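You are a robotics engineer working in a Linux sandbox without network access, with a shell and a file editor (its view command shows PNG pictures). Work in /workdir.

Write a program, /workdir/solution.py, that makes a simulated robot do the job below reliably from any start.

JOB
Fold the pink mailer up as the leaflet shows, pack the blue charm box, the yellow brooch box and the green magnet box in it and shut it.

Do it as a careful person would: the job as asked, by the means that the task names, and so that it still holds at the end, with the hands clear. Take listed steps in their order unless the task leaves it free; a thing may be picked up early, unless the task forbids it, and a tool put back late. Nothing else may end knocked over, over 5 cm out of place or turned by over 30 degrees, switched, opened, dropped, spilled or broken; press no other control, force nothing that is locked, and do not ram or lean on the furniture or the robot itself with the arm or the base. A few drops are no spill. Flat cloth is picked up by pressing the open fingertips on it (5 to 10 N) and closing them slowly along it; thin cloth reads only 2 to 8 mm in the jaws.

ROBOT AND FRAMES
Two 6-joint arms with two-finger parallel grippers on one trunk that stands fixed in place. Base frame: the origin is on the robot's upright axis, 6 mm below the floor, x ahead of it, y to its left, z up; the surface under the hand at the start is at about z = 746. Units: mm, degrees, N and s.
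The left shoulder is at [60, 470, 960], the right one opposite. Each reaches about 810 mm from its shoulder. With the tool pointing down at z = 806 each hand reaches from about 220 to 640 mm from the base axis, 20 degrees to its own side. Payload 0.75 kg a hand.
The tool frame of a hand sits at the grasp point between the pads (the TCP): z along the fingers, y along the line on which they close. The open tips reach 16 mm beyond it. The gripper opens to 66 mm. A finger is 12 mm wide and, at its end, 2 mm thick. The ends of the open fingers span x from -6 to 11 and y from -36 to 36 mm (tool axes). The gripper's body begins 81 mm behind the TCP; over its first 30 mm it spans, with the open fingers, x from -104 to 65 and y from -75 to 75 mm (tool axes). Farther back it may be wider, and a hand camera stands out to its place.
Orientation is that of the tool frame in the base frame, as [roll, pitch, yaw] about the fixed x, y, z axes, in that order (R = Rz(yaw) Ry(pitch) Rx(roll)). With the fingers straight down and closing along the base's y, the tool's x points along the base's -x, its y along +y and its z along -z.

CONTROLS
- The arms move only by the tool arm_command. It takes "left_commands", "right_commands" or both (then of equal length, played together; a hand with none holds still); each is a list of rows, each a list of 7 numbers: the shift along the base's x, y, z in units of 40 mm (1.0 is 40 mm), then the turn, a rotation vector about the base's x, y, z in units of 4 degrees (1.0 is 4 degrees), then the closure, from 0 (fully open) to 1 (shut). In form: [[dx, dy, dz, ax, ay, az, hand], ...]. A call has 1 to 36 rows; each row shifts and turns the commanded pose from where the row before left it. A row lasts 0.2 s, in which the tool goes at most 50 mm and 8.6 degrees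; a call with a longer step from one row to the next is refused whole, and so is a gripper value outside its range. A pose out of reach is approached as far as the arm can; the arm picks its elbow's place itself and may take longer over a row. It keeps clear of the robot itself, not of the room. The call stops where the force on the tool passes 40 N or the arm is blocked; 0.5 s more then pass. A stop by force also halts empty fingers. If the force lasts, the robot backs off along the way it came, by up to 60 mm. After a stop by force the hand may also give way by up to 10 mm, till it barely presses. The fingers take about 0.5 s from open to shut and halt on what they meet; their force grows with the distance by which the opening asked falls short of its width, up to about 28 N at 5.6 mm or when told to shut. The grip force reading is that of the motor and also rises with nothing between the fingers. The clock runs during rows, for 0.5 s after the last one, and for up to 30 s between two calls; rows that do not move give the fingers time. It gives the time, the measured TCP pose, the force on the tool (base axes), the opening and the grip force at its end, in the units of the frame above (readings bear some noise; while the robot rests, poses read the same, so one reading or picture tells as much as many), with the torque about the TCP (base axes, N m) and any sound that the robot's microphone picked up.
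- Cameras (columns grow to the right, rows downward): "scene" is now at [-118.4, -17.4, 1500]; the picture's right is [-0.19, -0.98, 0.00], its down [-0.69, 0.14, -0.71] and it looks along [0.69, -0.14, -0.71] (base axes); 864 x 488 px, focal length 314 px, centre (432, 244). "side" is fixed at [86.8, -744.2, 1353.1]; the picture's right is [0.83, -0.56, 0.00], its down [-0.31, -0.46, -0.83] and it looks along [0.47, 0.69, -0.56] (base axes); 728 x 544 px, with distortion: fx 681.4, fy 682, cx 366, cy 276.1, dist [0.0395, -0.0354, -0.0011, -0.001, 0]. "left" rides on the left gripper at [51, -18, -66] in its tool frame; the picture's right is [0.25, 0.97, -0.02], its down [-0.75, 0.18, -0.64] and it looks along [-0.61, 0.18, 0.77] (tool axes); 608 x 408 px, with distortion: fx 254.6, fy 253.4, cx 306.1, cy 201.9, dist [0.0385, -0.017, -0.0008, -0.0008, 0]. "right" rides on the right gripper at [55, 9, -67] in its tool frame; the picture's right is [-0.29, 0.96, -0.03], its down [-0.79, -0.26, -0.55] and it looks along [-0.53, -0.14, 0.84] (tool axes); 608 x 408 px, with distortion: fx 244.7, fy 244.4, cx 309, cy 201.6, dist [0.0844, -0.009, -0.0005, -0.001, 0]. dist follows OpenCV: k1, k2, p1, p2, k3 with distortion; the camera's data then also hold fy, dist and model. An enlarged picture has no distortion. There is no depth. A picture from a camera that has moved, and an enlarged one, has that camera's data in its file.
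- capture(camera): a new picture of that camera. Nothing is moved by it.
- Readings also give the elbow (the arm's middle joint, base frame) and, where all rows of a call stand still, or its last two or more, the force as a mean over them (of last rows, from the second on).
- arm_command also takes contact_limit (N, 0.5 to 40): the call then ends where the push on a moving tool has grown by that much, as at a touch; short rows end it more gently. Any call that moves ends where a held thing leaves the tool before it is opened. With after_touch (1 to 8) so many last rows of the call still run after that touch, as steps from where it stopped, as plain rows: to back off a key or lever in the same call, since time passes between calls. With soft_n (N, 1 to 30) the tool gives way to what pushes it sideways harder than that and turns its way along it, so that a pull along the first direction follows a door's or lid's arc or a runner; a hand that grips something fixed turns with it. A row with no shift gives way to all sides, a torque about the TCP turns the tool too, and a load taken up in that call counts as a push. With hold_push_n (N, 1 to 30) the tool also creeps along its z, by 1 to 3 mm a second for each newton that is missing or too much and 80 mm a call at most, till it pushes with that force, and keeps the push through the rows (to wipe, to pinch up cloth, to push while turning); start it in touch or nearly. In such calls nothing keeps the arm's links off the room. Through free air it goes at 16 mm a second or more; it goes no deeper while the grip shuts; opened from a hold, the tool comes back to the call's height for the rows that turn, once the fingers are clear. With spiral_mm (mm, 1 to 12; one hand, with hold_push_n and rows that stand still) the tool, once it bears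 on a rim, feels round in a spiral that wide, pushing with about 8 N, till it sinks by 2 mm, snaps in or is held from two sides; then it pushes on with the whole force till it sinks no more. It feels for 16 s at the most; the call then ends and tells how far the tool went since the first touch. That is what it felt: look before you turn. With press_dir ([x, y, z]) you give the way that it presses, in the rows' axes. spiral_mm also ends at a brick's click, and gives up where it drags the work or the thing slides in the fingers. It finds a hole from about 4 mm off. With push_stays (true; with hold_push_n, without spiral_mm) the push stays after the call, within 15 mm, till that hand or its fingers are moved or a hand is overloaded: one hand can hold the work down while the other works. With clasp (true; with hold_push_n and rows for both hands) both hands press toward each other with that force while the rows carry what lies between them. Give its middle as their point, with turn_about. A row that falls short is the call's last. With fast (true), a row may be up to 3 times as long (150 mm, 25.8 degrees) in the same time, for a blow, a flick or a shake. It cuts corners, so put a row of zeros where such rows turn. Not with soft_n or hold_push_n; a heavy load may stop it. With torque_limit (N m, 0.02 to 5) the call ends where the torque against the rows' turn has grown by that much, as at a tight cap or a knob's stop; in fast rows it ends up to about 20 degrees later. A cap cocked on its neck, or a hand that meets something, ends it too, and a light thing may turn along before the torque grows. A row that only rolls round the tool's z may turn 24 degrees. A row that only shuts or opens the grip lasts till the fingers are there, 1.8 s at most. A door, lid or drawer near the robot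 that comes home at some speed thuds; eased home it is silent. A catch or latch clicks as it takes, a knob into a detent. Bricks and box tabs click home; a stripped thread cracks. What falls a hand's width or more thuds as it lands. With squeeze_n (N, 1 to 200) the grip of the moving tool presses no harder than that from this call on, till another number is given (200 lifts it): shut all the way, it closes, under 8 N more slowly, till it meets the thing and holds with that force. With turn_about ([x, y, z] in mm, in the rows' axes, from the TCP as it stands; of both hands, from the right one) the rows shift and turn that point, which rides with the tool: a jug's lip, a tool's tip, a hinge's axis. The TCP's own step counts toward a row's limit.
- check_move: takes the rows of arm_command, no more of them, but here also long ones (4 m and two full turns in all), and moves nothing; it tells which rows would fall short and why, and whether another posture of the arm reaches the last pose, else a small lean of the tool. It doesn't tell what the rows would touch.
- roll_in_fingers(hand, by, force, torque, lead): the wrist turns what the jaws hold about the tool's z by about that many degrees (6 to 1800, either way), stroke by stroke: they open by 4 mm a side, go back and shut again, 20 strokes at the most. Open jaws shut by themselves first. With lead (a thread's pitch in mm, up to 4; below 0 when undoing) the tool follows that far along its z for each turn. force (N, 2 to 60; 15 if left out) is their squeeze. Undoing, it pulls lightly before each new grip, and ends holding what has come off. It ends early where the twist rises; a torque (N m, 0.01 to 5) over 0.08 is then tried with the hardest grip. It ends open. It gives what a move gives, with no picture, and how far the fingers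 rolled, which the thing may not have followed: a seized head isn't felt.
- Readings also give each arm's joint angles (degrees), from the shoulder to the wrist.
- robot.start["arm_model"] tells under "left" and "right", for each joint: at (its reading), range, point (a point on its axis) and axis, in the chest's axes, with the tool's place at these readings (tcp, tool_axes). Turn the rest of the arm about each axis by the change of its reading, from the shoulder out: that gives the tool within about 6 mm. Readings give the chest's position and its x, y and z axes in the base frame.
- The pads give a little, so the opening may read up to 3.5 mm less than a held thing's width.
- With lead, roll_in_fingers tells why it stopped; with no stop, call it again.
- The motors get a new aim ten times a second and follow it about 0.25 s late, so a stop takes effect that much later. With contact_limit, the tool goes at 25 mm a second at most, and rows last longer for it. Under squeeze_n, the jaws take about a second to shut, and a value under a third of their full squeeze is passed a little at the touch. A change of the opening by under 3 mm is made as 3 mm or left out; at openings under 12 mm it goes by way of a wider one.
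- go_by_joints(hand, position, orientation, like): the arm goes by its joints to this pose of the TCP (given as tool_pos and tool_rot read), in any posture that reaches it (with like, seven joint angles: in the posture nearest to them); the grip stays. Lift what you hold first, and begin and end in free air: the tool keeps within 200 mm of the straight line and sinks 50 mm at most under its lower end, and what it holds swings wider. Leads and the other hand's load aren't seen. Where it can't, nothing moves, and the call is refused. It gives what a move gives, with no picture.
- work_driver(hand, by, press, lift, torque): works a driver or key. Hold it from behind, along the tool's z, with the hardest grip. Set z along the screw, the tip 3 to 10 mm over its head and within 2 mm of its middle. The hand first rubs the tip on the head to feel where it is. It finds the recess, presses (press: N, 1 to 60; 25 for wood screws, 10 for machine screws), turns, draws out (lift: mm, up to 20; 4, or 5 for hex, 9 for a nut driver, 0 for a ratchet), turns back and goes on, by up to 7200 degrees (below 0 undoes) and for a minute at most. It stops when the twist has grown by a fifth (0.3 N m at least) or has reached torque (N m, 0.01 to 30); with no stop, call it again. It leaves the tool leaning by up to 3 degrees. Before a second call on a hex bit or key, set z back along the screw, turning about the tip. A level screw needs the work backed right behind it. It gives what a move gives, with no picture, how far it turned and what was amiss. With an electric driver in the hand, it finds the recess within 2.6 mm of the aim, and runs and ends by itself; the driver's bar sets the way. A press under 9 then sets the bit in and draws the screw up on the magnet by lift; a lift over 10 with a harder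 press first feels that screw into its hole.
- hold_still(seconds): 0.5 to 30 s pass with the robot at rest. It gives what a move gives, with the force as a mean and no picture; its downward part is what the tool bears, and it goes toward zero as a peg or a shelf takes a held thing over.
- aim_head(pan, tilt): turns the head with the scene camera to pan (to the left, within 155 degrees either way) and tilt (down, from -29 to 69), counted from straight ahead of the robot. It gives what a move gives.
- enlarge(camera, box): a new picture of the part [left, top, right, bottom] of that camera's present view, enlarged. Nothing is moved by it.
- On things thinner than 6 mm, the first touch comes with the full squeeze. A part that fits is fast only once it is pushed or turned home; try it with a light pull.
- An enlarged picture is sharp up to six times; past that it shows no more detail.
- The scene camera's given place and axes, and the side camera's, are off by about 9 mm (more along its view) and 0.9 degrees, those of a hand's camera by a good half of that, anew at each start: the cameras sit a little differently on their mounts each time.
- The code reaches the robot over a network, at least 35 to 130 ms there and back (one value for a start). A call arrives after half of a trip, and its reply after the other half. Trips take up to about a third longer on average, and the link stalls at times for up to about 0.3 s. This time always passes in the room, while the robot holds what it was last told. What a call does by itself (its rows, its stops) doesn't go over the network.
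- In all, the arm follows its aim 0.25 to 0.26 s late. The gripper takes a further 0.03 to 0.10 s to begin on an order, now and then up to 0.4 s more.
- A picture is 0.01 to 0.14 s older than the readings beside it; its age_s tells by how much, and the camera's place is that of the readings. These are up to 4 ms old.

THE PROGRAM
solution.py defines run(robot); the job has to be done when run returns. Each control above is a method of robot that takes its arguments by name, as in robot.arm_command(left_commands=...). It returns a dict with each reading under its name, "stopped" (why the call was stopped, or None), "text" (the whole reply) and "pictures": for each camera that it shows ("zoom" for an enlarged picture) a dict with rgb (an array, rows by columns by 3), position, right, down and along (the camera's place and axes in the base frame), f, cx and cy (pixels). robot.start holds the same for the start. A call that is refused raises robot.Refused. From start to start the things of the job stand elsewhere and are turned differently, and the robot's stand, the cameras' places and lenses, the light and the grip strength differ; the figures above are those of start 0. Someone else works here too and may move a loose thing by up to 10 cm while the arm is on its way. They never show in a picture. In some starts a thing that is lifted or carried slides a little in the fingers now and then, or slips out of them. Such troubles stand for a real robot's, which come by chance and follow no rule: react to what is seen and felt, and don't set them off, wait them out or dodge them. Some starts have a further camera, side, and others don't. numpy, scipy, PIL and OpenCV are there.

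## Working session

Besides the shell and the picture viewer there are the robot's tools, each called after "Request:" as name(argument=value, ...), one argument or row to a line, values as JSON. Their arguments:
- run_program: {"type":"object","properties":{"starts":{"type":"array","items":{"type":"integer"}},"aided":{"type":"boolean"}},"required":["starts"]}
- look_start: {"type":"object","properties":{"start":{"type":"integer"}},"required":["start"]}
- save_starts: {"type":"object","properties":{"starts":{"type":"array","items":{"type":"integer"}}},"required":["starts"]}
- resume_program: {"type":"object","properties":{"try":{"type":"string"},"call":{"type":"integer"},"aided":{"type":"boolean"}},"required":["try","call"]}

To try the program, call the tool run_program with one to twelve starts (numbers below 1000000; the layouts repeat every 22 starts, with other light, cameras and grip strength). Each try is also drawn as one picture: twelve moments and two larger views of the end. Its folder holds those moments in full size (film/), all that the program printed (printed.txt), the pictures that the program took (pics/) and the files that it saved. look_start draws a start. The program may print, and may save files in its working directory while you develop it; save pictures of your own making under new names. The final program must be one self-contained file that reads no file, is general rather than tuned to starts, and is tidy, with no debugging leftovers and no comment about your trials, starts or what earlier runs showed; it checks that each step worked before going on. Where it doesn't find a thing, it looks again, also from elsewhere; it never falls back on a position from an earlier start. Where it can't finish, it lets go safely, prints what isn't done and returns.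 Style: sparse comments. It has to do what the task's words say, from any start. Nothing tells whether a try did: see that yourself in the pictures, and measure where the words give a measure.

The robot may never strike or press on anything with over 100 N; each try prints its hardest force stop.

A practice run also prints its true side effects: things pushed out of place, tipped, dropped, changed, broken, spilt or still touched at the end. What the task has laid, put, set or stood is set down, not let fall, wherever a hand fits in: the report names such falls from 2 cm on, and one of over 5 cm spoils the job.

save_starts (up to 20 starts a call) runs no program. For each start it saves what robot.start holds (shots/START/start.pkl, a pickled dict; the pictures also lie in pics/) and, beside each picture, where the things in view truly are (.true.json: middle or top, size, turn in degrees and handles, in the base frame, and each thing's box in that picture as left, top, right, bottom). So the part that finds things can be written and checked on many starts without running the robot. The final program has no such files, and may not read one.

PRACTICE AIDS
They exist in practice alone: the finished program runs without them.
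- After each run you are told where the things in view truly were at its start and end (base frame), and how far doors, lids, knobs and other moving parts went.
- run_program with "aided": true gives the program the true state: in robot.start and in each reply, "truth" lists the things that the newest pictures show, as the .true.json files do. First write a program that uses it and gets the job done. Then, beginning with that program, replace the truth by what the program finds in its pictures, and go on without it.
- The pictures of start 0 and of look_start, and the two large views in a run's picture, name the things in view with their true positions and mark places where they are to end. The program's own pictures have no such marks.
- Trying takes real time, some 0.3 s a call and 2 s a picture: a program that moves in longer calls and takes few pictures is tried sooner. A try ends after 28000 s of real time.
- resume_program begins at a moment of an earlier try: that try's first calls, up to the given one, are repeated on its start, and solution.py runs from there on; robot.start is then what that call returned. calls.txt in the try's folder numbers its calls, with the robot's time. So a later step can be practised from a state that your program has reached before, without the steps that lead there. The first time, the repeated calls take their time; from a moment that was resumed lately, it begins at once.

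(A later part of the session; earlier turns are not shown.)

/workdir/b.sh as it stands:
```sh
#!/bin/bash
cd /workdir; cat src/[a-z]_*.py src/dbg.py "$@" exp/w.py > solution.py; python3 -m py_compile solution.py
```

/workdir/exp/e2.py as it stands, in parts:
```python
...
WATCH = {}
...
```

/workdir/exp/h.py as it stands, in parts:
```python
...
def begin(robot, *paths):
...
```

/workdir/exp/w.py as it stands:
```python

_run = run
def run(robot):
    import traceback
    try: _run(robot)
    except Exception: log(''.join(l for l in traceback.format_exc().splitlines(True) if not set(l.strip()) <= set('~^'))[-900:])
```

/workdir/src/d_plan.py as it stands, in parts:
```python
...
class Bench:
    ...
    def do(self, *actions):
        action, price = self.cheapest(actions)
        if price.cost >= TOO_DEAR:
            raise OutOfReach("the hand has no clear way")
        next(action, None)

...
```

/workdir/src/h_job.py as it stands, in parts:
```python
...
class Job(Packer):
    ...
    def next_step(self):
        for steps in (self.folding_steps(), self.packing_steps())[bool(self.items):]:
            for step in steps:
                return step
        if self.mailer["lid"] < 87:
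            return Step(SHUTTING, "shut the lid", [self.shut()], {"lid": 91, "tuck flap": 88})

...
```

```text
truly, at the end (base frame, mm): pink mailer middle [409.0, -192.0, 747.0], turned 90.0 degrees; blue charm box middle [403.0, -193.0, 757.0], turned 0.0 degrees; pink mailer inside top [405.0, -192.0, 749.0], turned 90.0 degrees; yellow brooch box middle [405.0, -246.0, 757.0], turned -1.0 degrees; green magnet box middle [401.0, -140.0, 757.0], turned -177.0 degrees; pink mailer left wall top middle [410.0, -282.0, 811.0], turned to 80.2 degrees (shut 90.0, open 0.0); pink mailer left back ear middle [379.0, -283.0, 777.0], turned to 89.5 degrees (shut 90.0, open 0.0); pink mailer left outer wall middle [410.0, -286.0, 779.0], turned to 89.6 degrees (shut 90.0, open 0.0); pink mailer left lid wing middle [408.0, -275.0, 785.0], turned to 89.1 degrees (shut 90.0, open 0.0); pink mailer left inner wall middle [410.0, -279.0, 780.0], turned to 99.1 degrees (shut 90.0, open 0.0); pink mailer left front ear middle [441.0, -282.0, 778.0], turned to 89.5 degrees (shut 90.0, open 0.0); pink mailer lid middle [408.0, -192.0, 808.0], turned to 91.5 degrees (shut 90.0, open 0.0); round doll plinth middle [585.0, 451.0, 804.0], turned -87.0 degrees; pink doll bodice middle [549.0, 336.0, 771.0], turned -87.0 degrees; pink mailer back wall middle [353.0, -193.0, 779.0], turned to 90.9 degrees (shut 90.0, open 0.0); pink mailer tuck flap middle [463.0, -192.0, 778.0], turned to 88.1 degrees (shut 90.0, open 0.0)
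truly, parts that move: pink mailer front wall turns from 90 (shut) to 0 (open) degrees: 0 at the start, -0.1 to 146.9 on the way, 89.5 at the end; pink mailer left inner wall turns from 90 (shut) to 0 (open) degrees: 0 at the start, 0 to 111.4 on the way, 99.1 at the end; pink mailer right front ear turns from 90 (shut) to 0 (open) degrees: -0 at the start, -24.4 to 151.2 on the way, 89.5 at the end; pink mailer right outer wall turns from 90 (shut) to 0 (open) degrees: -0 at the start, -0 to 90.4 on the way, 89.6 at the end; pink mailer left front ear turns from 90 (shut) to 0 (open) degrees: -0 at the start, -24.4 to 150.7 on the way, 89.5 at the end; pink mailer left wall top turns from 90 (shut) to 0 (open) degrees: 0 at the start, -0.3 to 98.6 on the way, 80.2 at the end; pink mailer back wall turns from 90 (shut) to 0 (open) degrees: -0 at the start, -0.3 to 91.6 on the way, 90.9 at the end; pink mailer left outer wall turns from 90 (shut) to 0 (open) degrees: -0 at the start, -3.2 to 90.4 on the way, 89.6 at the end
The mailer is folded, packed and shut.

start 92: the program ran to its end; ended at 2180 s after 895 calls; force stops 3, the hardest at 40 N; side effects: none; picture: runs/098_start92/film.png
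truly, at the start (base frame, mm): pink mailer middle [352.0, -175.0, 738.0], turned -107.0 degrees; blue charm box middle [356.0, 130.0, 749.0], turned -27.0 degrees; pink mailer inside top [356.0, -176.0, 739.0], turned -107.0 degrees; yellow brooch box middle [433.0, 106.0, 749.0], turned 86.0 degrees; green magnet box middle [269.0, 134.0, 749.0], turned 88.0 degrees; pink mailer back wall middle [436.0, -201.0, 738.0], turned to -0.0 degrees (shut 90.0, open 0.0); pink mailer right back ear middle [400.0, -310.0, 738.0], turned to 0.0 degrees (shut 90.0, open 0.0); pink mailer right outer wall middle [314.0, -294.0, 738.0], turned to -0.0 degrees (shut 90.0, open 0.0); pink mailer lid middle [518.0, -227.0, 738.0], turned to -0.0 degrees (shut 90.0, open 0.0); pink mailer right wall top middle [304.0, -327.0, 738.0], turned to 0.0 degrees (shut 90.0, open 0.0); pink mailer front wall middle [268.0, -148.0, 738.0], turned to 0.0 degrees (shut 90.0, open 0.0); pink mailer right lid wing middle [487.0, -328.0, 738.0], turned to 0.0 degrees (shut 90.0, open 0.0); pink mailer left back ear middle [469.0, -91.0, 738.0], turned to 0.0 degrees (shut 90.0, open 0.0); pink mailer right front ear middle [235.0, -258.0, 738.0], turned to -0.0 degrees (shut 90.0, open 0.0); pink mailer left outer wall middle [389.0, -55.0, 738.0], turned to -0.0 degrees (shut 90.0, open 0.0); pink mailer right inner wall middle [294.0, -360.0, 738.0], turned to 0.0 degrees (shut 90.0, open 0.0)
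truly, at the end (base frame, mm): pink mailer middle [413.0, -141.0, 738.0], turned 126.0 degrees; blue charm box middle [193.0, -61.0, 745.0], turned -90.0 degrees; pink mailer inside top [409.0, -143.0, 739.0], turned 126.0 degrees; yellow brooch box middle [433.0, 106.0, 749.0], turned 86.0 degrees; green magnet box middle [432.0, -186.0, 748.0], turned -145.0 degrees; pink mailer left lid wing middle [390.0, -260.0, 851.0], turned to 86.8 degrees (shut 90.0, open 0.0); pink mailer tuck flap middle [296.0, -225.0, 892.0], turned to 58.7 degrees (shut 90.0, open 0.0); pink doll bodice middle [484.0, 409.0, 761.0], turned -91.0 degrees; apple doll arm middle [471.0, 335.0, 757.0], turned -91.0 degrees; round doll plinth middle [528.0, 522.0, 793.0], turned -91.0 degrees; pink mailer lid middle [331.0, -200.0, 832.0], turned to -55.6 degrees (shut 90.0, open 0.0); teal t-shirt middle [518.0, -584.0, 757.0], its own corners (two of the hem, then the upper outer ends) [[468.0, -606.0, 739.0], [522.0, -578.0, 738.0], [550.0, -646.0, 737.0], [476.0, -468.0, 737.0]], the middle of its top edge [564.0, -549.0, 738.0], 22% lying open; plain doll arm middle [538.0, 416.0, 754.0], turned -91.0 degrees; doll work board middle [560.0, 521.0, 746.0], turned -91.0 degrees; yellow doll collar middle [549.0, 347.0, 751.0], turned -91.0 degrees; pink mailer left back ear middle [440.0, -232.0, 768.0], turned to 89.5 degrees (shut 90.0, open 0.0)
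truly, parts that move: pink mailer back wall turns from 90 (shut) to 0 (open) degrees: -0 at the start, -0.7 to 92 on the way, 90.6 at the end; pink mailer right back ear turns from 90 (shut) to 0 (open) degrees: 0 at the start, -76.6 to 151.6 on the way, 89.5 at the end; pink mailer right outer wall turns from 90 (shut) to 0 (open) degrees: -0 at the start, -0.1 to 90.4 on the way, 89.6 at the end; pink mailer lid turns from 90 (shut) to 0 (open) degrees: -0 at the start, -84.6 to 10.8 on the way, -55.6 at the end; pink mailer right wall top turns from 90 (shut) to 0 (open) degrees: 0 at the start, -0.5 to 99.2 on the way, 95 at the end; pink mailer front wall turns from 90 (shut) to 0 (open) degrees: 0 at the start, 0 to 149.3 on the way, 89.9 at the end; pink mailer right lid wing turns from 90 (shut) to 0 (open) degrees: 0 at the start, -11.9 to 145.1 on the way, 86.1 at the end; pink mailer left back ear turns from 90 (shut) to 0 (open) degrees: 0 at the start, -78.2 to 158.9 on the way, 89.5 at the end
Setback: the right arm was stopped in row 7 (right hand): the force on the tool passed its limit at 40 N (the readings are from after the stop); the commanded pose is now the measured one
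Setback: the hand has no clear way
Setback: the right arm was stopped in row 23 (right hand): the force on the tool passed its limit at 40 N (the readings are from after the stop); the commanded pose is now the measured one
Setback: the right arm was stopped in row 7 (right hand): the force on the tool passed its limit at 40 N (the readings are from after the stop); the commanded pose is now the measured one
Setback: the hand has no clear way
Setback: the hand has no clear way
Setback: the hand has no clear way
Setback: the blue charm box is not between the fingers
Setback: the blue charm box cannot be found
Setback: the blue charm box cannot be found
Setback: the blue charm box cannot be found
Not done: the blue charm box cannot be found. The mailer is not packed or shut.

start 93: the program ran to its end; ended at 432 s after 179 calls; force stops 1, the hardest at 43 N; side effects: mailer right inner is still touched; picture: runs/098_start93/film.png
truly, at the start (base frame, mm): pink mailer middle [306.0, -220.0, 736.0], turned -100.0 degrees; blue charm box middle [308.0, 103.0, 748.0], turned -125.0 degrees; pink mailer inside top [310.0, -221.0, 738.0], turned -100.0 degrees; yellow brooch box middle [350.0, 237.0, 748.0], turned 151.0 degrees; green magnet box middle [330.0, 182.0, 748.0], turned -22.0 degrees; pink mailer back wall middle [393.0, -236.0, 736.0], turned to -0.0 degrees (shut 90.0, open 0.0); white order tray middle [330.0, 182.0, 741.0], turned -23.0 degrees; pink mailer left back ear middle [411.0, -122.0, 736.0], turned to 0.0 degrees (shut 90.0, open 0.0); pink mailer left outer wall middle [328.0, -97.0, 736.0], turned to -0.0 degrees (shut 90.0, open 0.0); pink mailer lid middle [478.0, -251.0, 736.0], turned to -0.0 degrees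 (shut 90.0, open 0.0); pink mailer left inner wall middle [340.0, -29.0, 736.0], turned to 0.0 degrees (shut 90.0, open 0.0); pink mailer right back ear middle [371.0, -349.0, 736.0], turned to 0.0 degrees (shut 90.0, open 0.0); pink mailer front wall middle [219.0, -205.0, 736.0], turned to 0.0 degrees (shut 90.0, open 0.0); pink mailer left lid wing middle [496.0, -147.0, 736.0], turned to 0.0 degrees (shut 90.0, open 0.0); pink mailer left wall top middle [334.0, -63.0, 736.0], turned to 0.0 degrees (shut 90.0, open 0.0); pink mailer right outer wall middle [284.0, -343.0, 736.0], turned to -0.0 degrees (shut 90.0, open 0.0)
truly, at the end (base frame, mm): pink mailer middle [331.0, -225.0, 755.0], turned -130.0 degrees; blue charm box middle [308.0, 103.0, 748.0], turned -125.0 degrees; pink mailer inside top [334.0, -228.0, 755.0], turned -130.0 degrees; yellow brooch box middle [350.0, 237.0, 748.0], turned 151.0 degrees; green magnet box middle [330.0, 182.0, 748.0], turned -22.0 degrees; pink mailer right lid wing middle [391.0, -411.0, 775.0], turned to 10.4 degrees (shut 90.0, open 0.0); pink mailer right back ear middle [320.0, -366.0, 745.0], turned to 0.4 degrees (shut 90.0, open 0.0); pink mailer right inner wall middle [206.0, -374.0, 755.0], turned to -0.0 degrees (shut 90.0, open 0.0); pink mailer right wall top middle [228.0, -347.0, 755.0], turned to -0.1 degrees (shut 90.0, open 0.0); pink mailer right front ear middle [219.0, -281.0, 803.0], turned to -10.7 degrees (shut 90.0, open 0.0); pink mailer right outer wall middle [251.0, -321.0, 755.0], turned to -0.0 degrees (shut 90.0, open 0.0); pink mailer tuck flap middle [519.0, -382.0, 796.0], turned to 0.1 degrees (shut 90.0, open 0.0); pink mailer lid middle [459.0, -332.0, 771.0], turned to 1.5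 degrees (shut 90.0, open 0.0); pink mailer back wall middle [395.0, -279.0, 746.0], turned to 34.8 degrees (shut 90.0, open 0.0); pink doll bodice middle [525.0, 363.0, 760.0], turned -93.0 degrees; pink mailer front wall middle [296.0, -196.0, 803.0], turned to 87.1 degrees (shut 90.0, open 0.0)
truly, parts that move: pink mailer back wall turns from 90 (shut) to 0 (open) degrees: -0 at the start, -0.6 to 75.2 on the way, 34.8 at the end; pink mailer left back ear turns from 90 (shut) to 0 (open) degrees: 0 at the start, 0 to 4.4 on the way, 1.3 at the end; pink mailer left outer wall turns from 90 (shut) to 0 (open) degrees: -0 at the start, -4.7 to 4.8 on the way, 0.1 at the end; pink mailer lid turns from 90 (shut) to 0 (open) degrees: -0 at the start, -0.7 to 15.5 on the way, 1.5 at the end; pink mailer left inner wall turns from 90 (shut) to 0 (open) degrees: 0 at the start, 0 to 1.9 on the way, 0.5 at the end; pink mailer right back ear turns from 90 (shut) to 0 (open) degrees: 0 at the start, 0 to 0.5 on the way, 0.4 at the end; pink mailer front wall turns from 90 (shut) to 0 (open) degrees: 0 at the start, 0 to 147 on the way, 87.1 at the end; pink mailer left lid wing turns from 90 (shut) to 0 (open) degrees: 0 at the start, 0 to 2.9 on the way, 1.4 at the end
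Setback: the right arm was stopped in row 17 (right hand): the force on the tool passed its limit at 43 N (the readings are from after the stop); the commanded pose is now the measured one
Setback: the mailer cannot be made out
Setback: the mailer cannot be made out
Setback: the mailer cannot be made out
Not done: the mailer cannot be made out. The mailer is not folded or packed or shut.

start 94: the program ran to its end; ended at 1545 s after 594 calls; force stops 0; side effects: none; picture: runs/098_start94/film.png
truly, at the start (base frame, mm): pink mailer middle [410.0, -276.0, 751.0], turned -31.0 degrees; blue charm box middle [426.0, 77.0, 763.0], turned 74.0 degrees; pink mailer inside top [413.0, -272.0, 752.0], turned -31.0 degrees; yellow brooch box middle [506.0, 64.0, 763.0], turned 4.0 degrees; green magnet box middle [361.0, 48.0, 763.0], turned 92.0 degrees; white order tray middle [426.0, 68.0, 755.0], turned -76.0 degrees; pink mailer left lid wing middle [411.0, -72.0, 751.0], turned to 0.0 degrees (shut 90.0, open 0.0); pink mailer front wall middle [365.0, -351.0, 751.0], turned to 0.0 degrees (shut 90.0, open 0.0); pink mailer left back ear middle [357.0, -142.0, 751.0], turned to 0.0 degrees (shut 90.0, open 0.0); pink mailer left outer wall middle [304.0, -211.0, 751.0], turned to -0.0 degrees (shut 90.0, open 0.0); pink mailer back wall middle [456.0, -200.0, 751.0], turned to -0.0 degrees (shut 90.0, open 0.0); pink mailer left front ear middle [267.0, -290.0, 751.0], turned to -0.0 degrees (shut 90.0, open 0.0); pink mailer tuck flap middle [544.0, -56.0, 751.0], turned to -0.0 degrees (shut 90.0, open 0.0); pink mailer left wall top middle [274.0, -193.0, 751.0], turned to -0.0 degrees (shut 90.0, open 0.0); pink mailer lid middle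 [501.0, -127.0, 751.0], turned to -0.0 degrees (shut 90.0, open 0.0); pink mailer right outer wall middle [517.0, -341.0, 751.0], turned to -0.0 degrees (shut 90.0, open 0.0)
truly, at the end (base frame, mm): pink mailer middle [435.0, -185.0, 751.0], turned 107.0 degrees; blue charm box middle [413.0, -137.0, 762.0], turned -159.0 degrees; pink mailer inside top [431.0, -187.0, 752.0], turned 107.0 degrees; yellow brooch box middle [430.0, -187.0, 762.0], turned 17.0 degrees; green magnet box middle [441.0, -239.0, 762.0], turned -166.0 degrees; pink mailer left wall top middle [462.0, -271.0, 815.0], turned to 79.9 degrees (shut 90.0, open 0.0); pink mailer left back ear middle [432.0, -281.0, 781.0], turned to 89.5 degrees (shut 90.0, open 0.0); pink doll bodice middle [555.0, 364.0, 776.0], turned -89.0 degrees; pink mailer left outer wall middle [463.0, -275.0, 783.0], turned to 89.6 degrees (shut 90.0, open 0.0); pink mailer left lid wing middle [458.0, -264.0, 789.0], turned to 89.1 degrees (shut 90.0, open 0.0); pink mailer left inner wall middle [461.0, -268.0, 784.0], turned to 99.4 degrees (shut 90.0, open 0.0); round doll plinth middle [600.0, 487.0, 808.0], turned -89.0 degrees; pink mailer left front ear middle [492.0, -262.0, 781.0], turned to 89.5 degrees (shut 90.0, open 0.0); apple doll arm middle [543.0, 283.0, 772.0], turned -89.0 degrees; pink mailer back wall middle [382.0, -202.0, 783.0], turned to 90.9 degrees (shut 90.0, open 0.0); pink mailer lid middle [435.0, -186.0, 812.0], turned to 91.4 degrees (shut 90.0, open 0.0)
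truly, parts that move: pink mailer left lid wing turns from 90 (shut) to 0 (open) degrees: 0 at the start, 0 to 147.4 on the way, 89.1 at the end; pink mailer front wall turns from 90 (shut) to 0 (open) degrees: 0 at the start, -0.1 to 148.2 on the way, 89.4 at the end; pink mailer left back ear turns from 90 (shut) to 0 (open) degrees: 0 at the start, -70.1 to 152.1 on the way, 89.5 at the end; pink mailer left outer wall turns from 90 (shut) to 0 (open) degrees: -0 at the start, -10 to 90.4 on the way, 89.6 at the end; pink mailer back wall turns from 90 (shut) to 0 (open) degrees: -0 at the start, -0.3 to 91.9 on the way, 90.9 at the end; pink mailer left front ear turns from 90 (shut) to 0 (open) degrees: -0 at the start, -27.8 to 150.8 on the way, 89.5 at the end; pink mailer tuck flap turns from 90 (shut) to 0 (open) degrees: -0 at the start, -26.8 to 119.1 on the way, 88.1 at the end; pink mailer left wall top turns from 90 (shut) to 0 (open) degrees: -0 at the start, -0.4 to 98.7 on the way, 79.9 at the end
The mailer is folded, packed and shut.

start 100: the program ran to its end; ended at 1876 s after 727 calls; force stops 0; side effects: none; picture: runs/098_start100/film.png
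truly, at the start (base frame, mm): pink mailer middle [328.0, -362.0, 738.0], turned -75.0 degrees; blue charm box middle [329.0, -16.0, 749.0], turned -96.0 degrees; pink mailer inside top [332.0, -361.0, 739.0], turned -75.0 degrees; yellow brooch box middle [483.0, -66.0, 749.0], turned 97.0 degrees; green magnet box middle [413.0, -34.0, 749.0], turned 94.0 degrees; white order tray middle [405.0, -45.0, 742.0], turned -102.0 degrees; pink mailer right back ear middle [441.0, -450.0, 738.0], turned to 0.0 degrees (shut 90.0, open 0.0); pink mailer back wall middle [413.0, -339.0, 738.0], turned to -0.0 degrees (shut 90.0, open 0.0); pink mailer right outer wall middle [360.0, -482.0, 738.0], turned to -0.0 degrees (shut 90.0, open 0.0); pink mailer right wall top middle [369.0, -516.0, 738.0], turned to 0.0 degrees (shut 90.0, open 0.0); pink mailer left inner wall middle [277.0, -174.0, 738.0], turned to 0.0 degrees (shut 90.0, open 0.0); pink mailer right lid wing middle [524.0, -418.0, 738.0], turned to 0.0 degrees (shut 90.0, open 0.0); pink mailer lid middle [496.0, -316.0, 738.0], turned to -0.0 degrees (shut 90.0, open 0.0); pink mailer right inner wall middle [378.0, -549.0, 738.0], turned to 0.0 degrees (shut 90.0, open 0.0); pink mailer right front ear middle [274.0, -495.0, 738.0], turned to -0.0 degrees (shut 90.0, open 0.0); pink mailer front wall middle [243.0, -385.0, 738.0], turned to 0.0 degrees (shut 90.0, open 0.0)
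truly, at the end (base frame, mm): pink mailer middle [370.0, -213.0, 738.0], turned 90.0 degrees; blue charm box middle [366.0, -270.0, 748.0], turned -180.0 degrees; pink mailer inside top [366.0, -213.0, 739.0], turned 90.0 degrees; yellow brooch box middle [366.0, -214.0, 748.0], turned -1.0 degrees; green magnet box middle [366.0, -158.0, 748.0], turned -1.0 degrees; pink mailer left wall top middle [370.0, -303.0, 801.0], turned to 80.0 degrees (shut 90.0, open 0.0); pink mailer left back ear middle [339.0, -303.0, 767.0], turned to 89.5 degrees (shut 90.0, open 0.0); pink mailer left outer wall middle [370.0, -306.0, 769.0], turned to 89.6 degrees (shut 90.0, open 0.0); pink mailer left lid wing middle [369.0, -295.0, 775.0], turned to 89.1 degrees (shut 90.0, open 0.0); pink mailer left inner wall middle [370.0, -299.0, 771.0], turned to 99.3 degrees (shut 90.0, open 0.0); pink mailer left front ear middle [402.0, -303.0, 768.0], turned to 89.5 degrees (shut 90.0, open 0.0); pink mailer lid middle [369.0, -213.0, 798.0], turned to 91.5 degrees (shut 90.0, open 0.0); pink mailer back wall middle [314.0, -213.0, 769.0], turned to 90.9 degrees (shut 90.0, open 0.0); pink mailer tuck flap middle [424.0, -213.0, 768.0], turned to 88.1 degrees (shut 90.0, open 0.0); pink mailer front wall middle [427.0, -213.0, 769.0], turned to 89.5 degrees (shut 90.0, open 0.0); pink mailer right wall top middle [370.0, -123.0, 800.0], turned to 94.2 degrees (shut 90.0, open 0.0)
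truly, parts that move: pink mailer right back ear turns from 90 (shut) to 0 (open) degrees: 0 at the start, -76.4 to 154.6 on the way, 89.5 at the end; pink mailer back wall turns from 90 (shut) to 0 (open) degrees: -0 at the start, -1.1 to 91.3 on the way, 90.9 at the end; pink mailer right outer wall turns from 90 (shut) to 0 (open) degrees: -0 at the start, -0.1 to 90.4 on the way, 89.6 at the end; pink mailer right wall top turns from 90 (shut) to 0 (open) degrees: 0 at the start, -0.2 to 98.9 on the way, 94.2 at the end; pink mailer left inner wall turns from 90 (shut) to 0 (open) degrees: 0 at the start, 0 to 105.5 on the way, 99.3 at the end; pink mailer right lid wing turns from 90 (shut) to 0 (open) degrees: 0 at the start, -7.1 to 148.8 on the way, 89 at the end; pink mailer lid turns from 90 (shut) to 0 (open) degrees: -0 at the start, -81.5 to 91.5 on the way, 91.5 at the end; pink mailer right inner wall turns from 90 (shut) to 0 (open) degrees: 0 at the start, -0.1 to 100.7 on the way, 85.1 at the end
The mailer is folded, packed and shut.

start 101: the program ran to its end; ended at 1515 s after 575 calls; force stops 0; side effects: none; picture: runs/098_start101/film.png
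truly, at the start (base frame, mm): pink mailer middle [353.0, -433.0, 751.0], turned -53.0 degrees; blue charm box middle [414.0, 86.0, 762.0], turned 133.0 degrees; pink mailer inside top [356.0, -430.0, 752.0], turned -53.0 degrees; yellow brooch box middle [371.0, 16.0, 762.0], turned 30.0 degrees; green magnet box middle [333.0, -46.0, 762.0], turned -44.0 degrees; white order tray middle [360.0, 26.0, 756.0], turned -29.0 degrees; pink mailer front wall middle [283.0, -486.0, 751.0], turned to 0.0 degrees (shut 90.0, open 0.0); pink mailer right front ear middle [353.0, -577.0, 751.0], turned to -0.0 degrees (shut 90.0, open 0.0); pink mailer right outer wall middle [428.0, -533.0, 751.0], turned to -0.0 degrees (shut 90.0, open 0.0); pink mailer right wall top middle [449.0, -560.0, 751.0], turned to 0.0 degrees (shut 90.0, open 0.0); pink mailer back wall middle [423.0, -380.0, 751.0], turned to -0.0 degrees (shut 90.0, open 0.0); pink mailer left front ear middle [214.0, -394.0, 751.0], turned to -0.0 degrees (shut 90.0, open 0.0); pink mailer right back ear middle [491.0, -472.0, 751.0], turned to 0.0 degrees (shut 90.0, open 0.0); pink mailer left outer wall middle [277.0, -333.0, 751.0], turned to -0.0 degrees (shut 90.0, open 0.0); pink mailer right inner wall middle [470.0, -588.0, 751.0], turned to 0.0 degrees (shut 90.0, open 0.0); pink mailer left inner wall middle [236.0, -278.0, 751.0], turned to 0.0 degrees (shut 90.0, open 0.0)
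truly, at the end (base frame, mm): pink mailer middle [446.0, -174.0, 751.0], turned 97.0 degrees; blue charm box middle [443.0, -174.0, 761.0], turned -172.0 degrees; pink mailer inside top [442.0, -174.0, 752.0], turned 97.0 degrees; yellow brooch box middle [437.0, -123.0, 761.0], turned 8.0 degrees; green magnet box middle [448.0, -224.0, 761.0], turned -178.0 degrees; pink mailer left wall top middle [457.0, -263.0, 814.0], turned to 80.5 degrees (shut 90.0, open 0.0); pink mailer left back ear middle [427.0, -267.0, 780.0], turned to 89.5 degrees (shut 90.0, open 0.0); pink mailer left outer wall middle [458.0, -267.0, 782.0], turned to 89.6 degrees (shut 90.0, open 0.0); pink mailer left lid wing middle [455.0, -256.0, 788.0], turned to 89.1 degrees (shut 90.0, open 0.0); pink mailer left inner wall middle [457.0, -260.0, 784.0], turned to 98.7 degrees (shut 90.0, open 0.0); pink mailer left front ear middle [489.0, -259.0, 781.0], turned to 89.5 degrees (shut 90.0, open 0.0); pink mailer back wall middle [390.0, -181.0, 782.0], turned to 90.9 degrees (shut 90.0, open 0.0); pink mailer lid middle [445.0, -174.0, 811.0], turned to 91.5 degrees (shut 90.0, open 0.0); mailer leaflet middle [714.0, -488.0, 882.0], turned -119.0 degrees; pink mailer tuck flap middle [499.0, -167.0, 781.0], turned to 88.1 degrees (shut 90.0, open 0.0); pink mailer front wall middle [502.0, -167.0, 782.0], turned to 89.4 degrees (shut 90.0, open 0.0)
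truly, parts that move: pink mailer front wall turns from 90 (shut) to 0 (open) degrees: 0 at the start, 0 to 151.6 on the way, 89.4 at the end; pink mailer right front ear turns from 90 (shut) to 0 (open) degrees: -0 at the start, -41.1 to 149.9 on the way, 89.5 at the end; pink mailer right outer wall turns from 90 (shut) to 0 (open) degrees: -0 at the start, -0 to 90.4 on the way, 89.6 at the end; pink mailer right wall top turns from 90 (shut) to 0 (open) degrees: 0 at the start, -0.1 to 98.3 on the way, 94.7 at the end; pink mailer back wall turns from 90 (shut) to 0 (open) degrees: -0 at the start, -0.3 to 91.6 on the way, 90.9 at the end; pink mailer left front ear turns from 90 (shut) to 0 (open) degrees: -0 at the start, -41.1 to 147.1 on the way, 89.5 at the end; pink mailer right back ear turns from 90 (shut) to 0 (open) degrees: 0 at the start, -76.5 to 155.3 on the way, 89.5 at the end; pink mailer left outer wall turns from 90 (shut) to 0 (open) degrees: -0 at the start, -10 to 90.4 on the way, 89.6 at the end
Setback: the blue charm box has moved
The mailer is folded, packed and shut.
```

Request:
resume_program(
  try="097_start80",
  call=580,
  aided=true,
)

```text
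start 80: the program ran to its end; ended at 1628 s after 55 calls; force stops 2, the hardest at 40 N; side effects: mailer right side is still touched; mailer right roll is still touched; picture: runs/099_start80/film.png
truly, at the start (base frame, mm): pink mailer middle [378.0, -296.0, 742.0], turned -74.0 degrees; blue charm box middle [304.0, 39.0, 754.0], turned 95.0 degrees; pink mailer inside top [382.0, -295.0, 744.0], turned -74.0 degrees; yellow brooch box middle [471.0, -40.0, 754.0], turned -19.0 degrees; green magnet box middle [392.0, 29.0, 754.0], turned 7.0 degrees; white order tray middle [390.0, 4.0, 747.0], turned -107.0 degrees; pink mailer front wall middle [294.0, -321.0, 742.0], turned to 0.0 degrees (shut 90.0, open 0.0); pink mailer right outer wall middle [413.0, -416.0, 742.0], turned to -0.0 degrees (shut 90.0, open 0.0); pink mailer right front ear middle [327.0, -431.0, 742.0], turned to -0.0 degrees (shut 90.0, open 0.0); pink mailer back wall middle [463.0, -272.0, 742.0], turned to -0.0 degrees (shut 90.0, open 0.0); pink mailer left inner wall middle [324.0, -110.0, 742.0], turned to 0.0 degrees (shut 90.0, open 0.0); pink mailer right wall top middle [422.0, -450.0, 742.0], turned to 0.0 degrees (shut 90.0, open 0.0); pink mailer right back ear middle [493.0, -383.0, 742.0], turned to 0.0 degrees (shut 90.0, open 0.0); pink mailer left wall top middle [333.0, -143.0, 742.0], turned to 0.0 degrees (shut 90.0, open 0.0); pink mailer left outer wall middle [343.0, -176.0, 742.0], turned to -0.0 degrees (shut 90.0, open 0.0); pink mailer left front ear middle [263.0, -210.0, 742.0], turned to -0.0 degrees (shut 90.0, open 0.0)
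truly, at the end (base frame, mm): pink mailer middle [433.0, -198.0, 742.0], turned 121.0 degrees; blue charm box middle [455.0, -243.0, 753.0], turned 30.0 degrees; pink mailer inside top [430.0, -200.0, 744.0], turned 121.0 degrees; yellow brooch box middle [401.0, -156.0, 753.0], turned -144.0 degrees; green magnet box middle [431.0, -198.0, 753.0], turned 31.0 degrees; pink mailer right wall top middle [387.0, -120.0, 805.0], turned to 94.6 degrees (shut 90.0, open 0.0); pink mailer right lid wing middle [390.0, -127.0, 780.0], turned to 89.0 degrees (shut 90.0, open 0.0); pink mailer right front ear middle [415.0, -104.0, 773.0], turned to 89.5 degrees (shut 90.0, open 0.0); pink mailer right outer wall middle [386.0, -117.0, 774.0], turned to 89.6 degrees (shut 90.0, open 0.0); pink mailer right inner wall middle [389.0, -123.0, 774.0], turned to 84.7 degrees (shut 90.0, open 0.0); pink mailer right back ear middle [361.0, -136.0, 772.0], turned to 89.5 degrees (shut 90.0, open 0.0); pink mailer lid middle [432.0, -198.0, 803.0], turned to 91.5 degrees (shut 90.0, open 0.0); pink mailer front wall middle [482.0, -169.0, 773.0], turned to 89.6 degrees (shut 90.0, open 0.0); pink mailer tuck flap middle [479.0, -170.0, 773.0], turned to 88.1 degrees (shut 90.0, open 0.0); pink mailer left wall top middle [479.0, -275.0, 806.0], turned to 80.0 degrees (shut 90.0, open 0.0); pink mailer left lid wing middle [474.0, -269.0, 780.0], turned to 89.1 degrees (shut 90.0, open 0.0)
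truly, parts that move: pink mailer front wall turns from 90 (shut) to 0 (open) degrees: 0 at the start, 0 to 148.5 on the way, 89.6 at the end; pink mailer right outer wall turns from 90 (shut) to 0 (open) degrees: -0 at the start, -0.2 to 90.4 on the way, 89.6 at the end; pink mailer right front ear turns from 90 (shut) to 0 (open) degrees: -0 at the start, -28 to 151 on the way, 89.5 at the end; pink mailer back wall turns from 90 (shut) to 0 (open) degrees: -0 at the start, -0.3 to 92.1 on the way, 91.2 at the end; pink mailer left inner wall turns from 90 (shut) to 0 (open) degrees: 0 at the start, 0 to 111.3 on the way, 99.3 at the end; pink mailer right wall top turns from 90 (shut) to 0 (open) degrees: 0 at the start, -0.1 to 97.7 on the way, 94.6 at the end; pink mailer right back ear turns from 90 (shut) to 0 (open) degrees: 0 at the start, -78.2 to 155 on the way, 89.5 at the end; pink mailer left wall top turns from 90 (shut) to 0 (open) degrees: 0 at the start, -0.3 to 97.6 on the way, 80 at the end
```

```bash
cd /workdir; cat runs/099_start80/w.txt | cut -c1-150; cut -c1-200 runs/099_start80/log.txt
```

```text
1 [152   0 121 152   0 121] 0.0 [-6 -4  2] [-50, 59, 88, 89, 90, 90] [ 434 -198  744] 1 
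2 [140   1 124 141   1 124] 0.0 [-5 -4  1] [-50, 59, 88, 89, 90, 90] [ 433 -198  744] 1 
3 [131   0 128 132   0 128] 0.0 [-7 -3  1] [-45, 59, 88, 89, 90, 91] [ 434 -198  743] 1 
4 [116  -1 142 117  -1 141] 0.0 [ 0  0 -4] [-35, 59, 88, 89, 90, 91] [ 433 -198  743] 1 
6 [100  -1 150 101  -1 149] 0.0 [-6  0  2] [-26, 59, 88, 89, 90, 91] [ 433 -198  743] 1 
7 [ 82  -1 153  83  -1 152] 0.0 [-6 -2  4] [-15, 59, 88, 89, 90, 91] [ 434 -198  743] 1 
9 [ 65   0 153  66   0 152] 0.0 [-5 -2  3] [-5, 59, 88, 89, 90, 91] [ 434 -198  743] 1 
10 [ 48   1 142  48   1 141] 0.0 [-5 -3  4] [8, 59, 88, 89, 90, 91] [ 434 -198  743] 1 
12 [ 37   0 129  37   0 128] 0.0 [-6 -4  5] [18, 59, 88, 89, 90, 91] [ 434 -198  743] 1 
13 [ 28  -1 119  28  -1 118] 0.0 [-5 -3  7] [30, 59, 88, 89, None, 91] [ 433 -198  743] 1 
15 [ 24   0 128  28   0 117] 10.1 [-4 -3 -7] [30, 59, 88, 89, None, 91] [ 434 -198  743] 1 
16 [ 20  -1 139  27  -1 117] 22.1 [-4 -1 -7] [31, 59, 88, 89, None, 91] [ 434 -198  743] 1 
18 [ 18  -1 149  28  -1 118] 31.7 [-3  0 -8] [30, 59, 88, 89, 90, 91] [ 434 -198  743] 1 
19 [ 14   0 160  28   0 117] 43.9 [-2 -2 -8] [30, 59, 88, 89, 90, 91] [ 434 -198  743] 1 
21 [ 11   0 168  28   0 116] 53.8 [-2 -2 -8] [30, 59, 88, 89, 90, 91] [ 434 -198  743] 0 
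22 [  7   0 180  28   0 116] 65.8 [-3 -3 -8] [30, 59, 88, 89, 90, 91] [ 434 -198  743] 0 
24 [ -3   0 178  28   0 118] 65.8 [-1 -1 -7] [29, 59, 88, 89, 90, None] [ 434 -198  743] 0 
25 [-13   0 172  27   0 118] 65.8 [ 0 -1 -5] [30, 59, 88, 89, 90, None] [ 434 -198  743] 0 
27 [-20   0 165  28   0 118] 65.8 [-6 -4  1] [29, 59, 88, 89, 90, None] [ 434 -198  743] 0 
28 [-28   1 158  27   1 119] 66.0 [-7 -2  2] [32, 60, 88, 89, 90, None] [ 434 -198  743] 0 
30 [-27   1 154  26   0 120] 62.4 [-6 -2  1] [33, 68, 88, 89, 90, None] [ 434 -198  742] 0 
31 [-28   0 149  25   0 121] 58.5 [-7 -2  3] [34, 76, 88, 89, 90, None] [ 434 -198  742] 0 
33 [-26   1 146  25   0 123] 55.1 [-5  0  3] [34, 85, 88, 89, 90, None] [ 434 -198  742] 0 
34 [-25   0 142  23   0 123] 50.7 [-5 -2  3] [36, 95, 88, 89, 90, None] [ 434 -198  742] 0 
36 [-24   1 138  22   0 123] 47.6 [-4 -2  3] [37, 103, 88, 89, 90, None] [ 434 -198  742] 0 
37 [-23   1 133  19   1 122] 42.4 [-4 -2  4] [40, 112, 88, 89, 90, None] [ 433 -198  742] 0 
38 [-32   1 120  11   0 116] 42.1 [-3 -2  4] [48, 113, 88, 89, 90, None] [ 433 -198  742] 0 
40 [-38   1 106   6   0 109] 42.4 [-4 -2  3] [57, 116, 88, 89, 90, None] [ 433 -198  742] 0 
41 [-42   1  91   0   0 101] 42.1 [-7 -4  3] [66, 116, 88, 89, 90, None] [ 433 -198  742] 0 
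43 [-45   1  85  -3   1  94] 42.1 [3 1 5] [69, 112, 88, 89, 90, None] [ 433 -198  742] 0 
44 [-48   1  79  -6   1  87] 42.4 [9 4 6] [74, 107, 89, 89, 90, None] [ 433 -198  742] 0 
46 [-56   1  80  -3   1  85] 51.7 [11  5 -1] [74, 102, 89, 89, 90, None] [ 433 -198  742] 0 
47 [-57   1  88  -4   1  83] 51.7 [ 9  4 -1] [75, 101, 89, 89, 90, None] [ 433 -198  742] 0 
49 [-56   0  97  -6   0  82] 51.7 [ 9  5 -1] [76, 101, 89, 89, 90, None] [ 433 -198  742] 0 
50 [-58   1  87  -7   1  76] 51.5 [-7 -4  3] [82, 97, 89, 89, 90, None] [ 433 -198  742] 0 
52 [-59   1  77  -7   1  69] 51.2 [-7 -4  4] [88, 92, 89, 89, 90, None] [ 433 -198  742] 0 
53 [-56   1  72  -5   1  65] 50.4 [ 5  3 10] [92, 88, 89, 89, 90, None] [ 433 -198  742] 0 
55 [-57   1 132  -5   1 125] 51.5 [-1  0 -5] [92, 88, 89, 89, 90, None] [ 433 -198  742] 0 
   plan r 44@-120 44@-120:36 60@-127 73@-129 48@-123 25@-97 23@-30 21@-81
```

```bash
cd /workdir && tail -14 runs/098_start93/log.txt | cut -c1-230; echo; grep -n -B4 -A3 TROUBLE runs/098_start92/log.txt | cut -c1-210 | head -90
```

```text
  c131 310s/472 (385,-259) y-25 Lfe=-13 Lbe=-2 Lw=2 Rfe=-11 Ro=2 Rt=-3 Ri=3 Rw=2
> prise the lid
  place back wall 35.8 [ 384.8 -258.8    0. ] -25.43
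> prise the lid
      gripped -0.36 4.58 [-0.3  0. ] -62.03 [-62.1   2.5] 8.5 [4.8, 2.9, 18.1]
      rocked 57.3 8.8 [-19 -11  23] 41.0
  c152 354s/556 (386,-259) y-25 Lfe=-13 Lw=2 Rfe=-11 Ro=2 Rt=-3 Ri=3 Rw=17
> fold the back wall
   ! 160 ['stopped in row 17 (right hand): the force on the tool passed its limit at 43 N (the readings are from after the stop); the comma
   stop [2.9, -1.9, 0.5] [6.0, -4.8, -6.7]
TROUBLE the right arm was stopped in row 17 (right hand): the force on the tool passed its limit at 43 N (the readings are from after the stop); the commanded pose is now the measured one
TROUBLE the mailer cannot be made out
TROUBLE the mailer cannot be made out
TROUBLE the mailer cannot be made out

16-      gripped 1.27 5.01 [2.5 2. ] -44.38 [-44.4   3.7] 11.1 [0.3, -2.0, 21.6]
17-      gripped 1.49 3.56 [2.3 1.9] -63.58 [-63.5   3.6] 10.3 [2.1, 5.3, 29.8]
18-   ! 110 ['stopped in row 7 (right hand): the force on the tool passed its limit at 40 N (the readings are from after the stop); the comman
19-   stop [-5.2, 4.5, 4.0] [-4.7, -2.4, 3.4]
20:TROUBLE the right arm was stopped in row 7 (right hand): the force on the tool passed its limit at 40 N (the readings are from after the stop); the commanded pose is now the measured one
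21-  c119 267s/388 (368,-168) y-16 F=6 Lfe=3 Rfe=2 Rbe=-2 Ri=2
22-> prise the front wall
23-  place front wall 301.44 [ 400. -285.    0.] -20.0
--
40-      gripped 1.13 3.02 [1.6 2. ] -63.82 [-64.2   3.6] 10.7 [1.7, 2.9, 27.0]
41-      rocked 58.8 16.4 [-22 -13  23] 47.2
42-  c197 482s/754 (375,-261) y-9 F=21 Lfe=2 Lt=-3 Rfe=2 Rbe=-2 Ri=3
43-> raise the front wall
44:TROUBLE the hand has no clear way
45-  c202 494s/771 (375,-261) y-9 F=20 Lfe=2 Lt=-3 Rfe=2 Rbe=-2 Ri=3
46-> raise the front wall
47-  place front wall 146.91 [ 370. -255.    0.] 22.0
48-   ! 207 ['stopped in row 23 (right hand): the force on the tool passed its limit at 40 N (the readings are from after the stop); the comma
49-   stop [2.7, -0.8, 1.3] [3.3, 0.8, 5.3]
50:TROUBLE the right arm was stopped in row 23 (right hand): the force on the tool passed its limit at 40 N (the readings are from after the stop); the commanded pose is now the measured one
51-  c212 522s/816 (376,-255) y10 F=21 Lfe=2 Lt=-3 Rfe=2 Rbe=-2 Ri=3
52-> raise the front wall
53-  place front wall 138.47 [ 370. -255.    0.] 22.0
--
111-  c455 1208s/2111 (403,-104) y-157 lid=-65 tuck=36 Lfe=-14 Lbe=-48 Li=19 Lw=-29 Rw=14 ag 0.72 0.80 [lid is -51] [Rt is 95] [Ri is 85] [Rw is -2]
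112-> fold the left back ear
113-   ! 460 ['stopped in row 7 (right hand): the force on the tool passed its limit at 40 N (the readings are from after the stop); the comman
114-   stop [1.0, -0.6, 2.8] [-1.6, -2.1, 5.4]
115:TROUBLE the right arm was stopped in row 7 (right hand): the force on the tool passed its limit at 40 N (the readings are from after the stop); the commanded pose is now the measured one
116-  c469 1246s/2170 (402,-98) y-156 lid=-64 tuck=23 Lfe=-13 Lbe=-41 Li=18 Lw=4 Rw=5 ag 0.82 0.95 [lid is -58] [tuck is 12] [Lw is -2]
117-> fold the left back ear
118-  place left side 60.51 [402.4 -97.7   0. ] -156.08
--
144-  c583 1525s/2671 (432,-145) y-145 lid=-56 tuck=14 Lw=3 ag 0.79 0.93 [Rt is 95] [Ri is 84]
145-> fold the left lid wing
146-  c595 1562s/2745 (432,-143) y-143 lid=-57 tuck=-11 Lw=88 Rw=-5 ag 0.79 0.94 [Rt is 95] [Ri is 84]
147-> fold the right lid wing
148:TROUBLE the hand has no clear way
149-  c600 1572s/2760 (427,-139) y-143 lid=-57 tuck=-8 Lw=88
150-> fold the right lid wing
151-  place lid's flaps 224.62 [ 430. -140.    0.] -150.0
--
159-> fold the right lid wing
160-   hold 16.82 [ 3 -5 24] [-0.7  1.   0.1]
161-  c655 1672s/2896 (431,-145) y-145 lid=-57 tuck=-5 Lw=88 Rw=-2 ag 0.82 0.93 [Rt is 95] [Ri is 84]
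162-> fold the right lid wing
163:TROUBLE the hand has no clear way
164-  c660 1681s/2909 (426,-140) y-145 lid=-57 tuck=-6 Lw=88
165-> fold the right lid wing
166-  place lid's flaps 224.62 [ 430. -140.    0.] -150.0
--
174-> fold the right lid wing
175-   hold 16.9 [ 0 -3 24] [-2.   0.1  0.3]
176-  c715 1782s/3048 (432,-145) y-145 lid=-57 tuck=-3 Lw=89 Rw=-3 ag 0.81 0.92 [Rt is 95] [Ri is 84]
177-> fold the right lid wing
178:TROUBLE the hand has no clear way
179-  c720 1791s/3062 (428,-139) y-144 lid=-57 tuck=-3 Lw=88
180-> fold the right lid wing
181-  place lid's flaps 219.31 [ 430. -140.    0.] -150.0
--
213-> pack the blue charm box
214-   seen [-1.4  0.4  0. ] [64.5 41.8 17.4] [65.  42.2 17.5]
215-   felt -18.03
216-   width 27.8 42.17 [-3.7  4.2  6.8]
217:TROUBLE the blue charm box is not between the fingers
218:TROUBLE the blue charm box cannot be found
219:TROUBLE the blue charm box cannot be found
220:TROUBLE the blue charm box cannot be found
```

```bash
cd /workdir && cat > exp/x.py <<'E'
def experiment(robot):
    j = begin(robot, '097_start80/c580')
    WATCH.update(j=j, roll=0, names=['lid', 'tuck flap', 'left lid wing', 'right lid wing', 'front wall', 'back wall'], slow=0)
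    j.do(*j.next_step().actions)
E
./b.sh exp/h.py exp/e2.py exp/x.py; for s in 80 75 77 84 89 88 94 100 101; do echo $s; tac runs/098_start$s/w.txt | sed '/^> shut/q' | tac | sed -n '4,5p;7p' | cut -c1-130; done
```

```text
80
558 [142   0 123 143   0 122] 0.0 [-6 -3  1] [-51, 61, 88, 88, 90, None] [ 446 -189  742] 0 
559 [ -5  -1 175  28  -1 118] 65.5 [-1 -1 -6] [28, 61, 88, 88, 90, None] [ 448 -190  742] 0 
561 [-59   1  79  -5   1  71] 53.6 [-9 -4  4] [86, 93, 89, 89, 89, None] [ 446 -190  742] 0 
75
563 [ -9   1 173  27   1 118] 65.5 [-2  0 -6] [27, 70, 87, 88, 90, 91] [ 410 -142  747] 0 
564 [-23  -1 137  24  -1 123] 47.3 [-4 -3  3] [32, 109, 87, 88, 90, None] [ 410 -142  747] 0 
566 [-57   1  71  -4   1  64] 52.5 [ 5  5 10] [92, 88, None, 89, 90, 91] [ 410 -142  747] 0 
77
632 [ -7  -1 174  28  -1 117] 65.9 [-3  0 -7] [29, 69, 86, 85, 90, None] [ 410 -124  742] 0 
633 [-24   1 137  24   0 123] 48.8 [-6 -4  5] [34, 109, 87, 86, 90, None] [ 411 -124  742] 0 
636 [-59   0  74  -4   0  66] 54.2 [-8 -5  5] [91, 88, 89, 89, 89, None] [ 411 -125  742] 0 
84
623 [140   0 124 140   0 124] 0.0 [-2 -2 -6] [-48, 69, 87, 86, 90, None] [ 396 -136  732] 0 
624 [ -2  -1 176  30  -1 117] 65.8 [-4  0 -7] [30, 69, 87, 86, 90, None] [ 397 -136  732] 0 
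626 [-58   0  79  -5  -1  71] 52.3 [-8 -2  4] [87, 92, 89, 89, 89, None] [ 397 -136  732] 0 
89
638 [-11  -1 172  27  -1 118] 66.0 [-1  0 -7] [28, 70, 87, 88, 90, 91] [ 409 -153  740] 0 
639 [-22  -1 137  24  -1 123] 46.8 [-5 -4  2] [33, 108, 87, 87, 90, None] [ 409 -153  740] 0 
641 [-56   0  71  -4   0  64] 52.0 [ 3  2 11] [92, 88, None, 89, 89, 91] [ 409 -153  740] 0 
88
524 [-10  -1 173  27   0 118] 66.0 [-2 -1 -6] [28, 60, 88, 89, 90, 91] [ 409 -192  747] 0 
525 [-24  -1 138  24  -1 123] 49.2 [-3 -4  3] [37, 103, 88, 89, 90, None] [ 409 -192  747] 0 
527 [-54   1  72  -4   1  65] 49.6 [ 2  2 12] [92, 88, 89, 89, 90, None] [ 409 -192  747] 0 
94
582 [142   0 123 143   0 123] 0.0 [-6 -3  1] [-50, 70, 87, 88, 90, 90] [ 435 -186  752] 1 
583 [ -6  -1 174  28  -1 117] 65.5 [-1  0 -7] [30, 70, 87, 88, 90, None] [ 436 -186  752] 1 
585 [-59   1  78  -7   0  70] 51.5 [-7 -3  4] [88, 92, 89, 89, 89, None] [ 435 -186  751] 0 
100
716 [-10   0 172  28   0 118] 65.9 [-1  0 -5] [28, 51, 88, 88, 90, None] [ 370 -214  738] 0 
717 [-25  -1 139  21  -1 124] 47.7 [ 0 -3  4] [42, 95, 88, 88, 90, None] [ 370 -214  738] 0 
719 [-56   2  72  -5   2  65] 50.0 [ 4  4 11] [92, 88, 89, 89, 90, None] [ 370 -214  738] 0 
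101
563 [141  -1 124 142  -1 124] 0.0 [-8 -4  3] [-49, 60, 88, 89, 90, 90] [ 446 -174  751] 0 
564 [ -3  -1 178  28  -1 118] 66.0 [-2  0 -7] [31, 60, 88, 89, 90, None] [ 446 -174  751] 0 
566 [-59   0  79  -6   0  71] 52.7 [-11  -2   5] [89, 91, 89, 89, 89, None] [ 446 -174  751] 0 
```

Request:
resume_program(
  try="097_start80",
  call=580,
  aided=true,
)

```text
start 80: the program ran to its end; ended at 1583 s after 8 calls; force stops 0; side effects: mailer right side is still touched; mailer right roll is still touched; picture: runs/100_start80/film.png
truly, at the start (base frame, mm): pink mailer middle [378.0, -296.0, 742.0], turned -74.0 degrees; blue charm box middle [304.0, 39.0, 754.0], turned 95.0 degrees; pink mailer inside top [382.0, -295.0, 744.0], turned -74.0 degrees; yellow brooch box middle [471.0, -40.0, 754.0], turned -19.0 degrees; green magnet box middle [392.0, 29.0, 754.0], turned 7.0 degrees; white order tray middle [390.0, 4.0, 747.0], turned -107.0 degrees; pink mailer front wall middle [294.0, -321.0, 742.0], turned to 0.0 degrees (shut 90.0, open 0.0); pink mailer right outer wall middle [413.0, -416.0, 742.0], turned to -0.0 degrees (shut 90.0, open 0.0); pink mailer right front ear middle [327.0, -431.0, 742.0], turned to -0.0 degrees (shut 90.0, open 0.0); pink mailer back wall middle [463.0, -272.0, 742.0], turned to -0.0 degrees (shut 90.0, open 0.0); pink mailer left inner wall middle [324.0, -110.0, 742.0], turned to 0.0 degrees (shut 90.0, open 0.0); pink mailer right wall top middle [422.0, -450.0, 742.0], turned to 0.0 degrees (shut 90.0, open 0.0); pink mailer right back ear middle [493.0, -383.0, 742.0], turned to 0.0 degrees (shut 90.0, open 0.0); pink mailer left wall top middle [333.0, -143.0, 742.0], turned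 to 0.0 degrees (shut 90.0, open 0.0); pink mailer left outer wall middle [343.0, -176.0, 742.0], turned to -0.0 degrees (shut 90.0, open 0.0); pink mailer left front ear middle [263.0, -210.0, 742.0], turned to -0.0 degrees (shut 90.0, open 0.0)
truly, at the end (base frame, mm): pink mailer middle [433.0, -198.0, 742.0], turned 120.0 degrees; blue charm box middle [455.0, -243.0, 753.0], turned 30.0 degrees; pink mailer inside top [430.0, -200.0, 744.0], turned 120.0 degrees; yellow brooch box middle [401.0, -156.0, 753.0], turned -144.0 degrees; green magnet box middle [431.0, -199.0, 753.0], turned 30.0 degrees; pink mailer right wall top middle [387.0, -120.0, 805.0], turned to 94.6 degrees (shut 90.0, open 0.0); pink mailer right lid wing middle [390.0, -127.0, 780.0], turned to 89.0 degrees (shut 90.0, open 0.0); pink mailer right front ear middle [415.0, -104.0, 772.0], turned to 89.5 degrees (shut 90.0, open 0.0); pink mailer right outer wall middle [386.0, -117.0, 774.0], turned to 89.6 degrees (shut 90.0, open 0.0); pink mailer right inner wall middle [389.0, -123.0, 774.0], turned to 84.7 degrees (shut 90.0, open 0.0); pink mailer lid middle [432.0, -198.0, 803.0], turned to 91.5 degrees (shut 90.0, open 0.0); pink mailer tuck flap middle [479.0, -171.0, 773.0], turned to 88.1 degrees (shut 90.0, open 0.0); pink mailer front wall middle [482.0, -169.0, 773.0], turned to 89.7 degrees (shut 90.0, open 0.0); pink mailer left wall top middle [479.0, -275.0, 806.0], turned to 80.0 degrees (shut 90.0, open 0.0); pink mailer back wall middle [385.0, -226.0, 774.0], turned to 90.7 degrees (shut 90.0, open 0.0); white order tray middle [391.0, 5.0, 747.0], turned -107.0 degrees
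truly, parts that move: pink mailer front wall turns from 90 (shut) to 0 (open) degrees: 0 at the start, 0 to 90.2 on the way, 89.7 at the end; pink mailer right outer wall turns from 90 (shut) to 0 (open) degrees: -0 at the start, -0 to 89.6 on the way, 89.6 at the end; pink mailer right front ear turns from 90 (shut) to 0 (open) degrees: -0 at the start, -0 to 89.5 on the way, 89.5 at the end; pink mailer back wall turns from 90 (shut) to 0 (open) degrees: -0 at the start, -0 to 91.2 on the way, 90.7 at the end; pink mailer left inner wall turns from 90 (shut) to 0 (open) degrees: 0 at the start, 0 to 99.3 on the way, 99.3 at the end; pink mailer right wall top turns from 90 (shut) to 0 (open) degrees: 0 at the start, 0 to 94.6 on the way, 94.6 at the end; pink mailer right back ear turns from 90 (shut) to 0 (open) degrees: 0 at the start, 0 to 0 on the way, 0 at the end; pink mailer left wall top turns from 90 (shut) to 0 (open) degrees: 0 at the start, 0 to 80 on the way, 80 at the end
```

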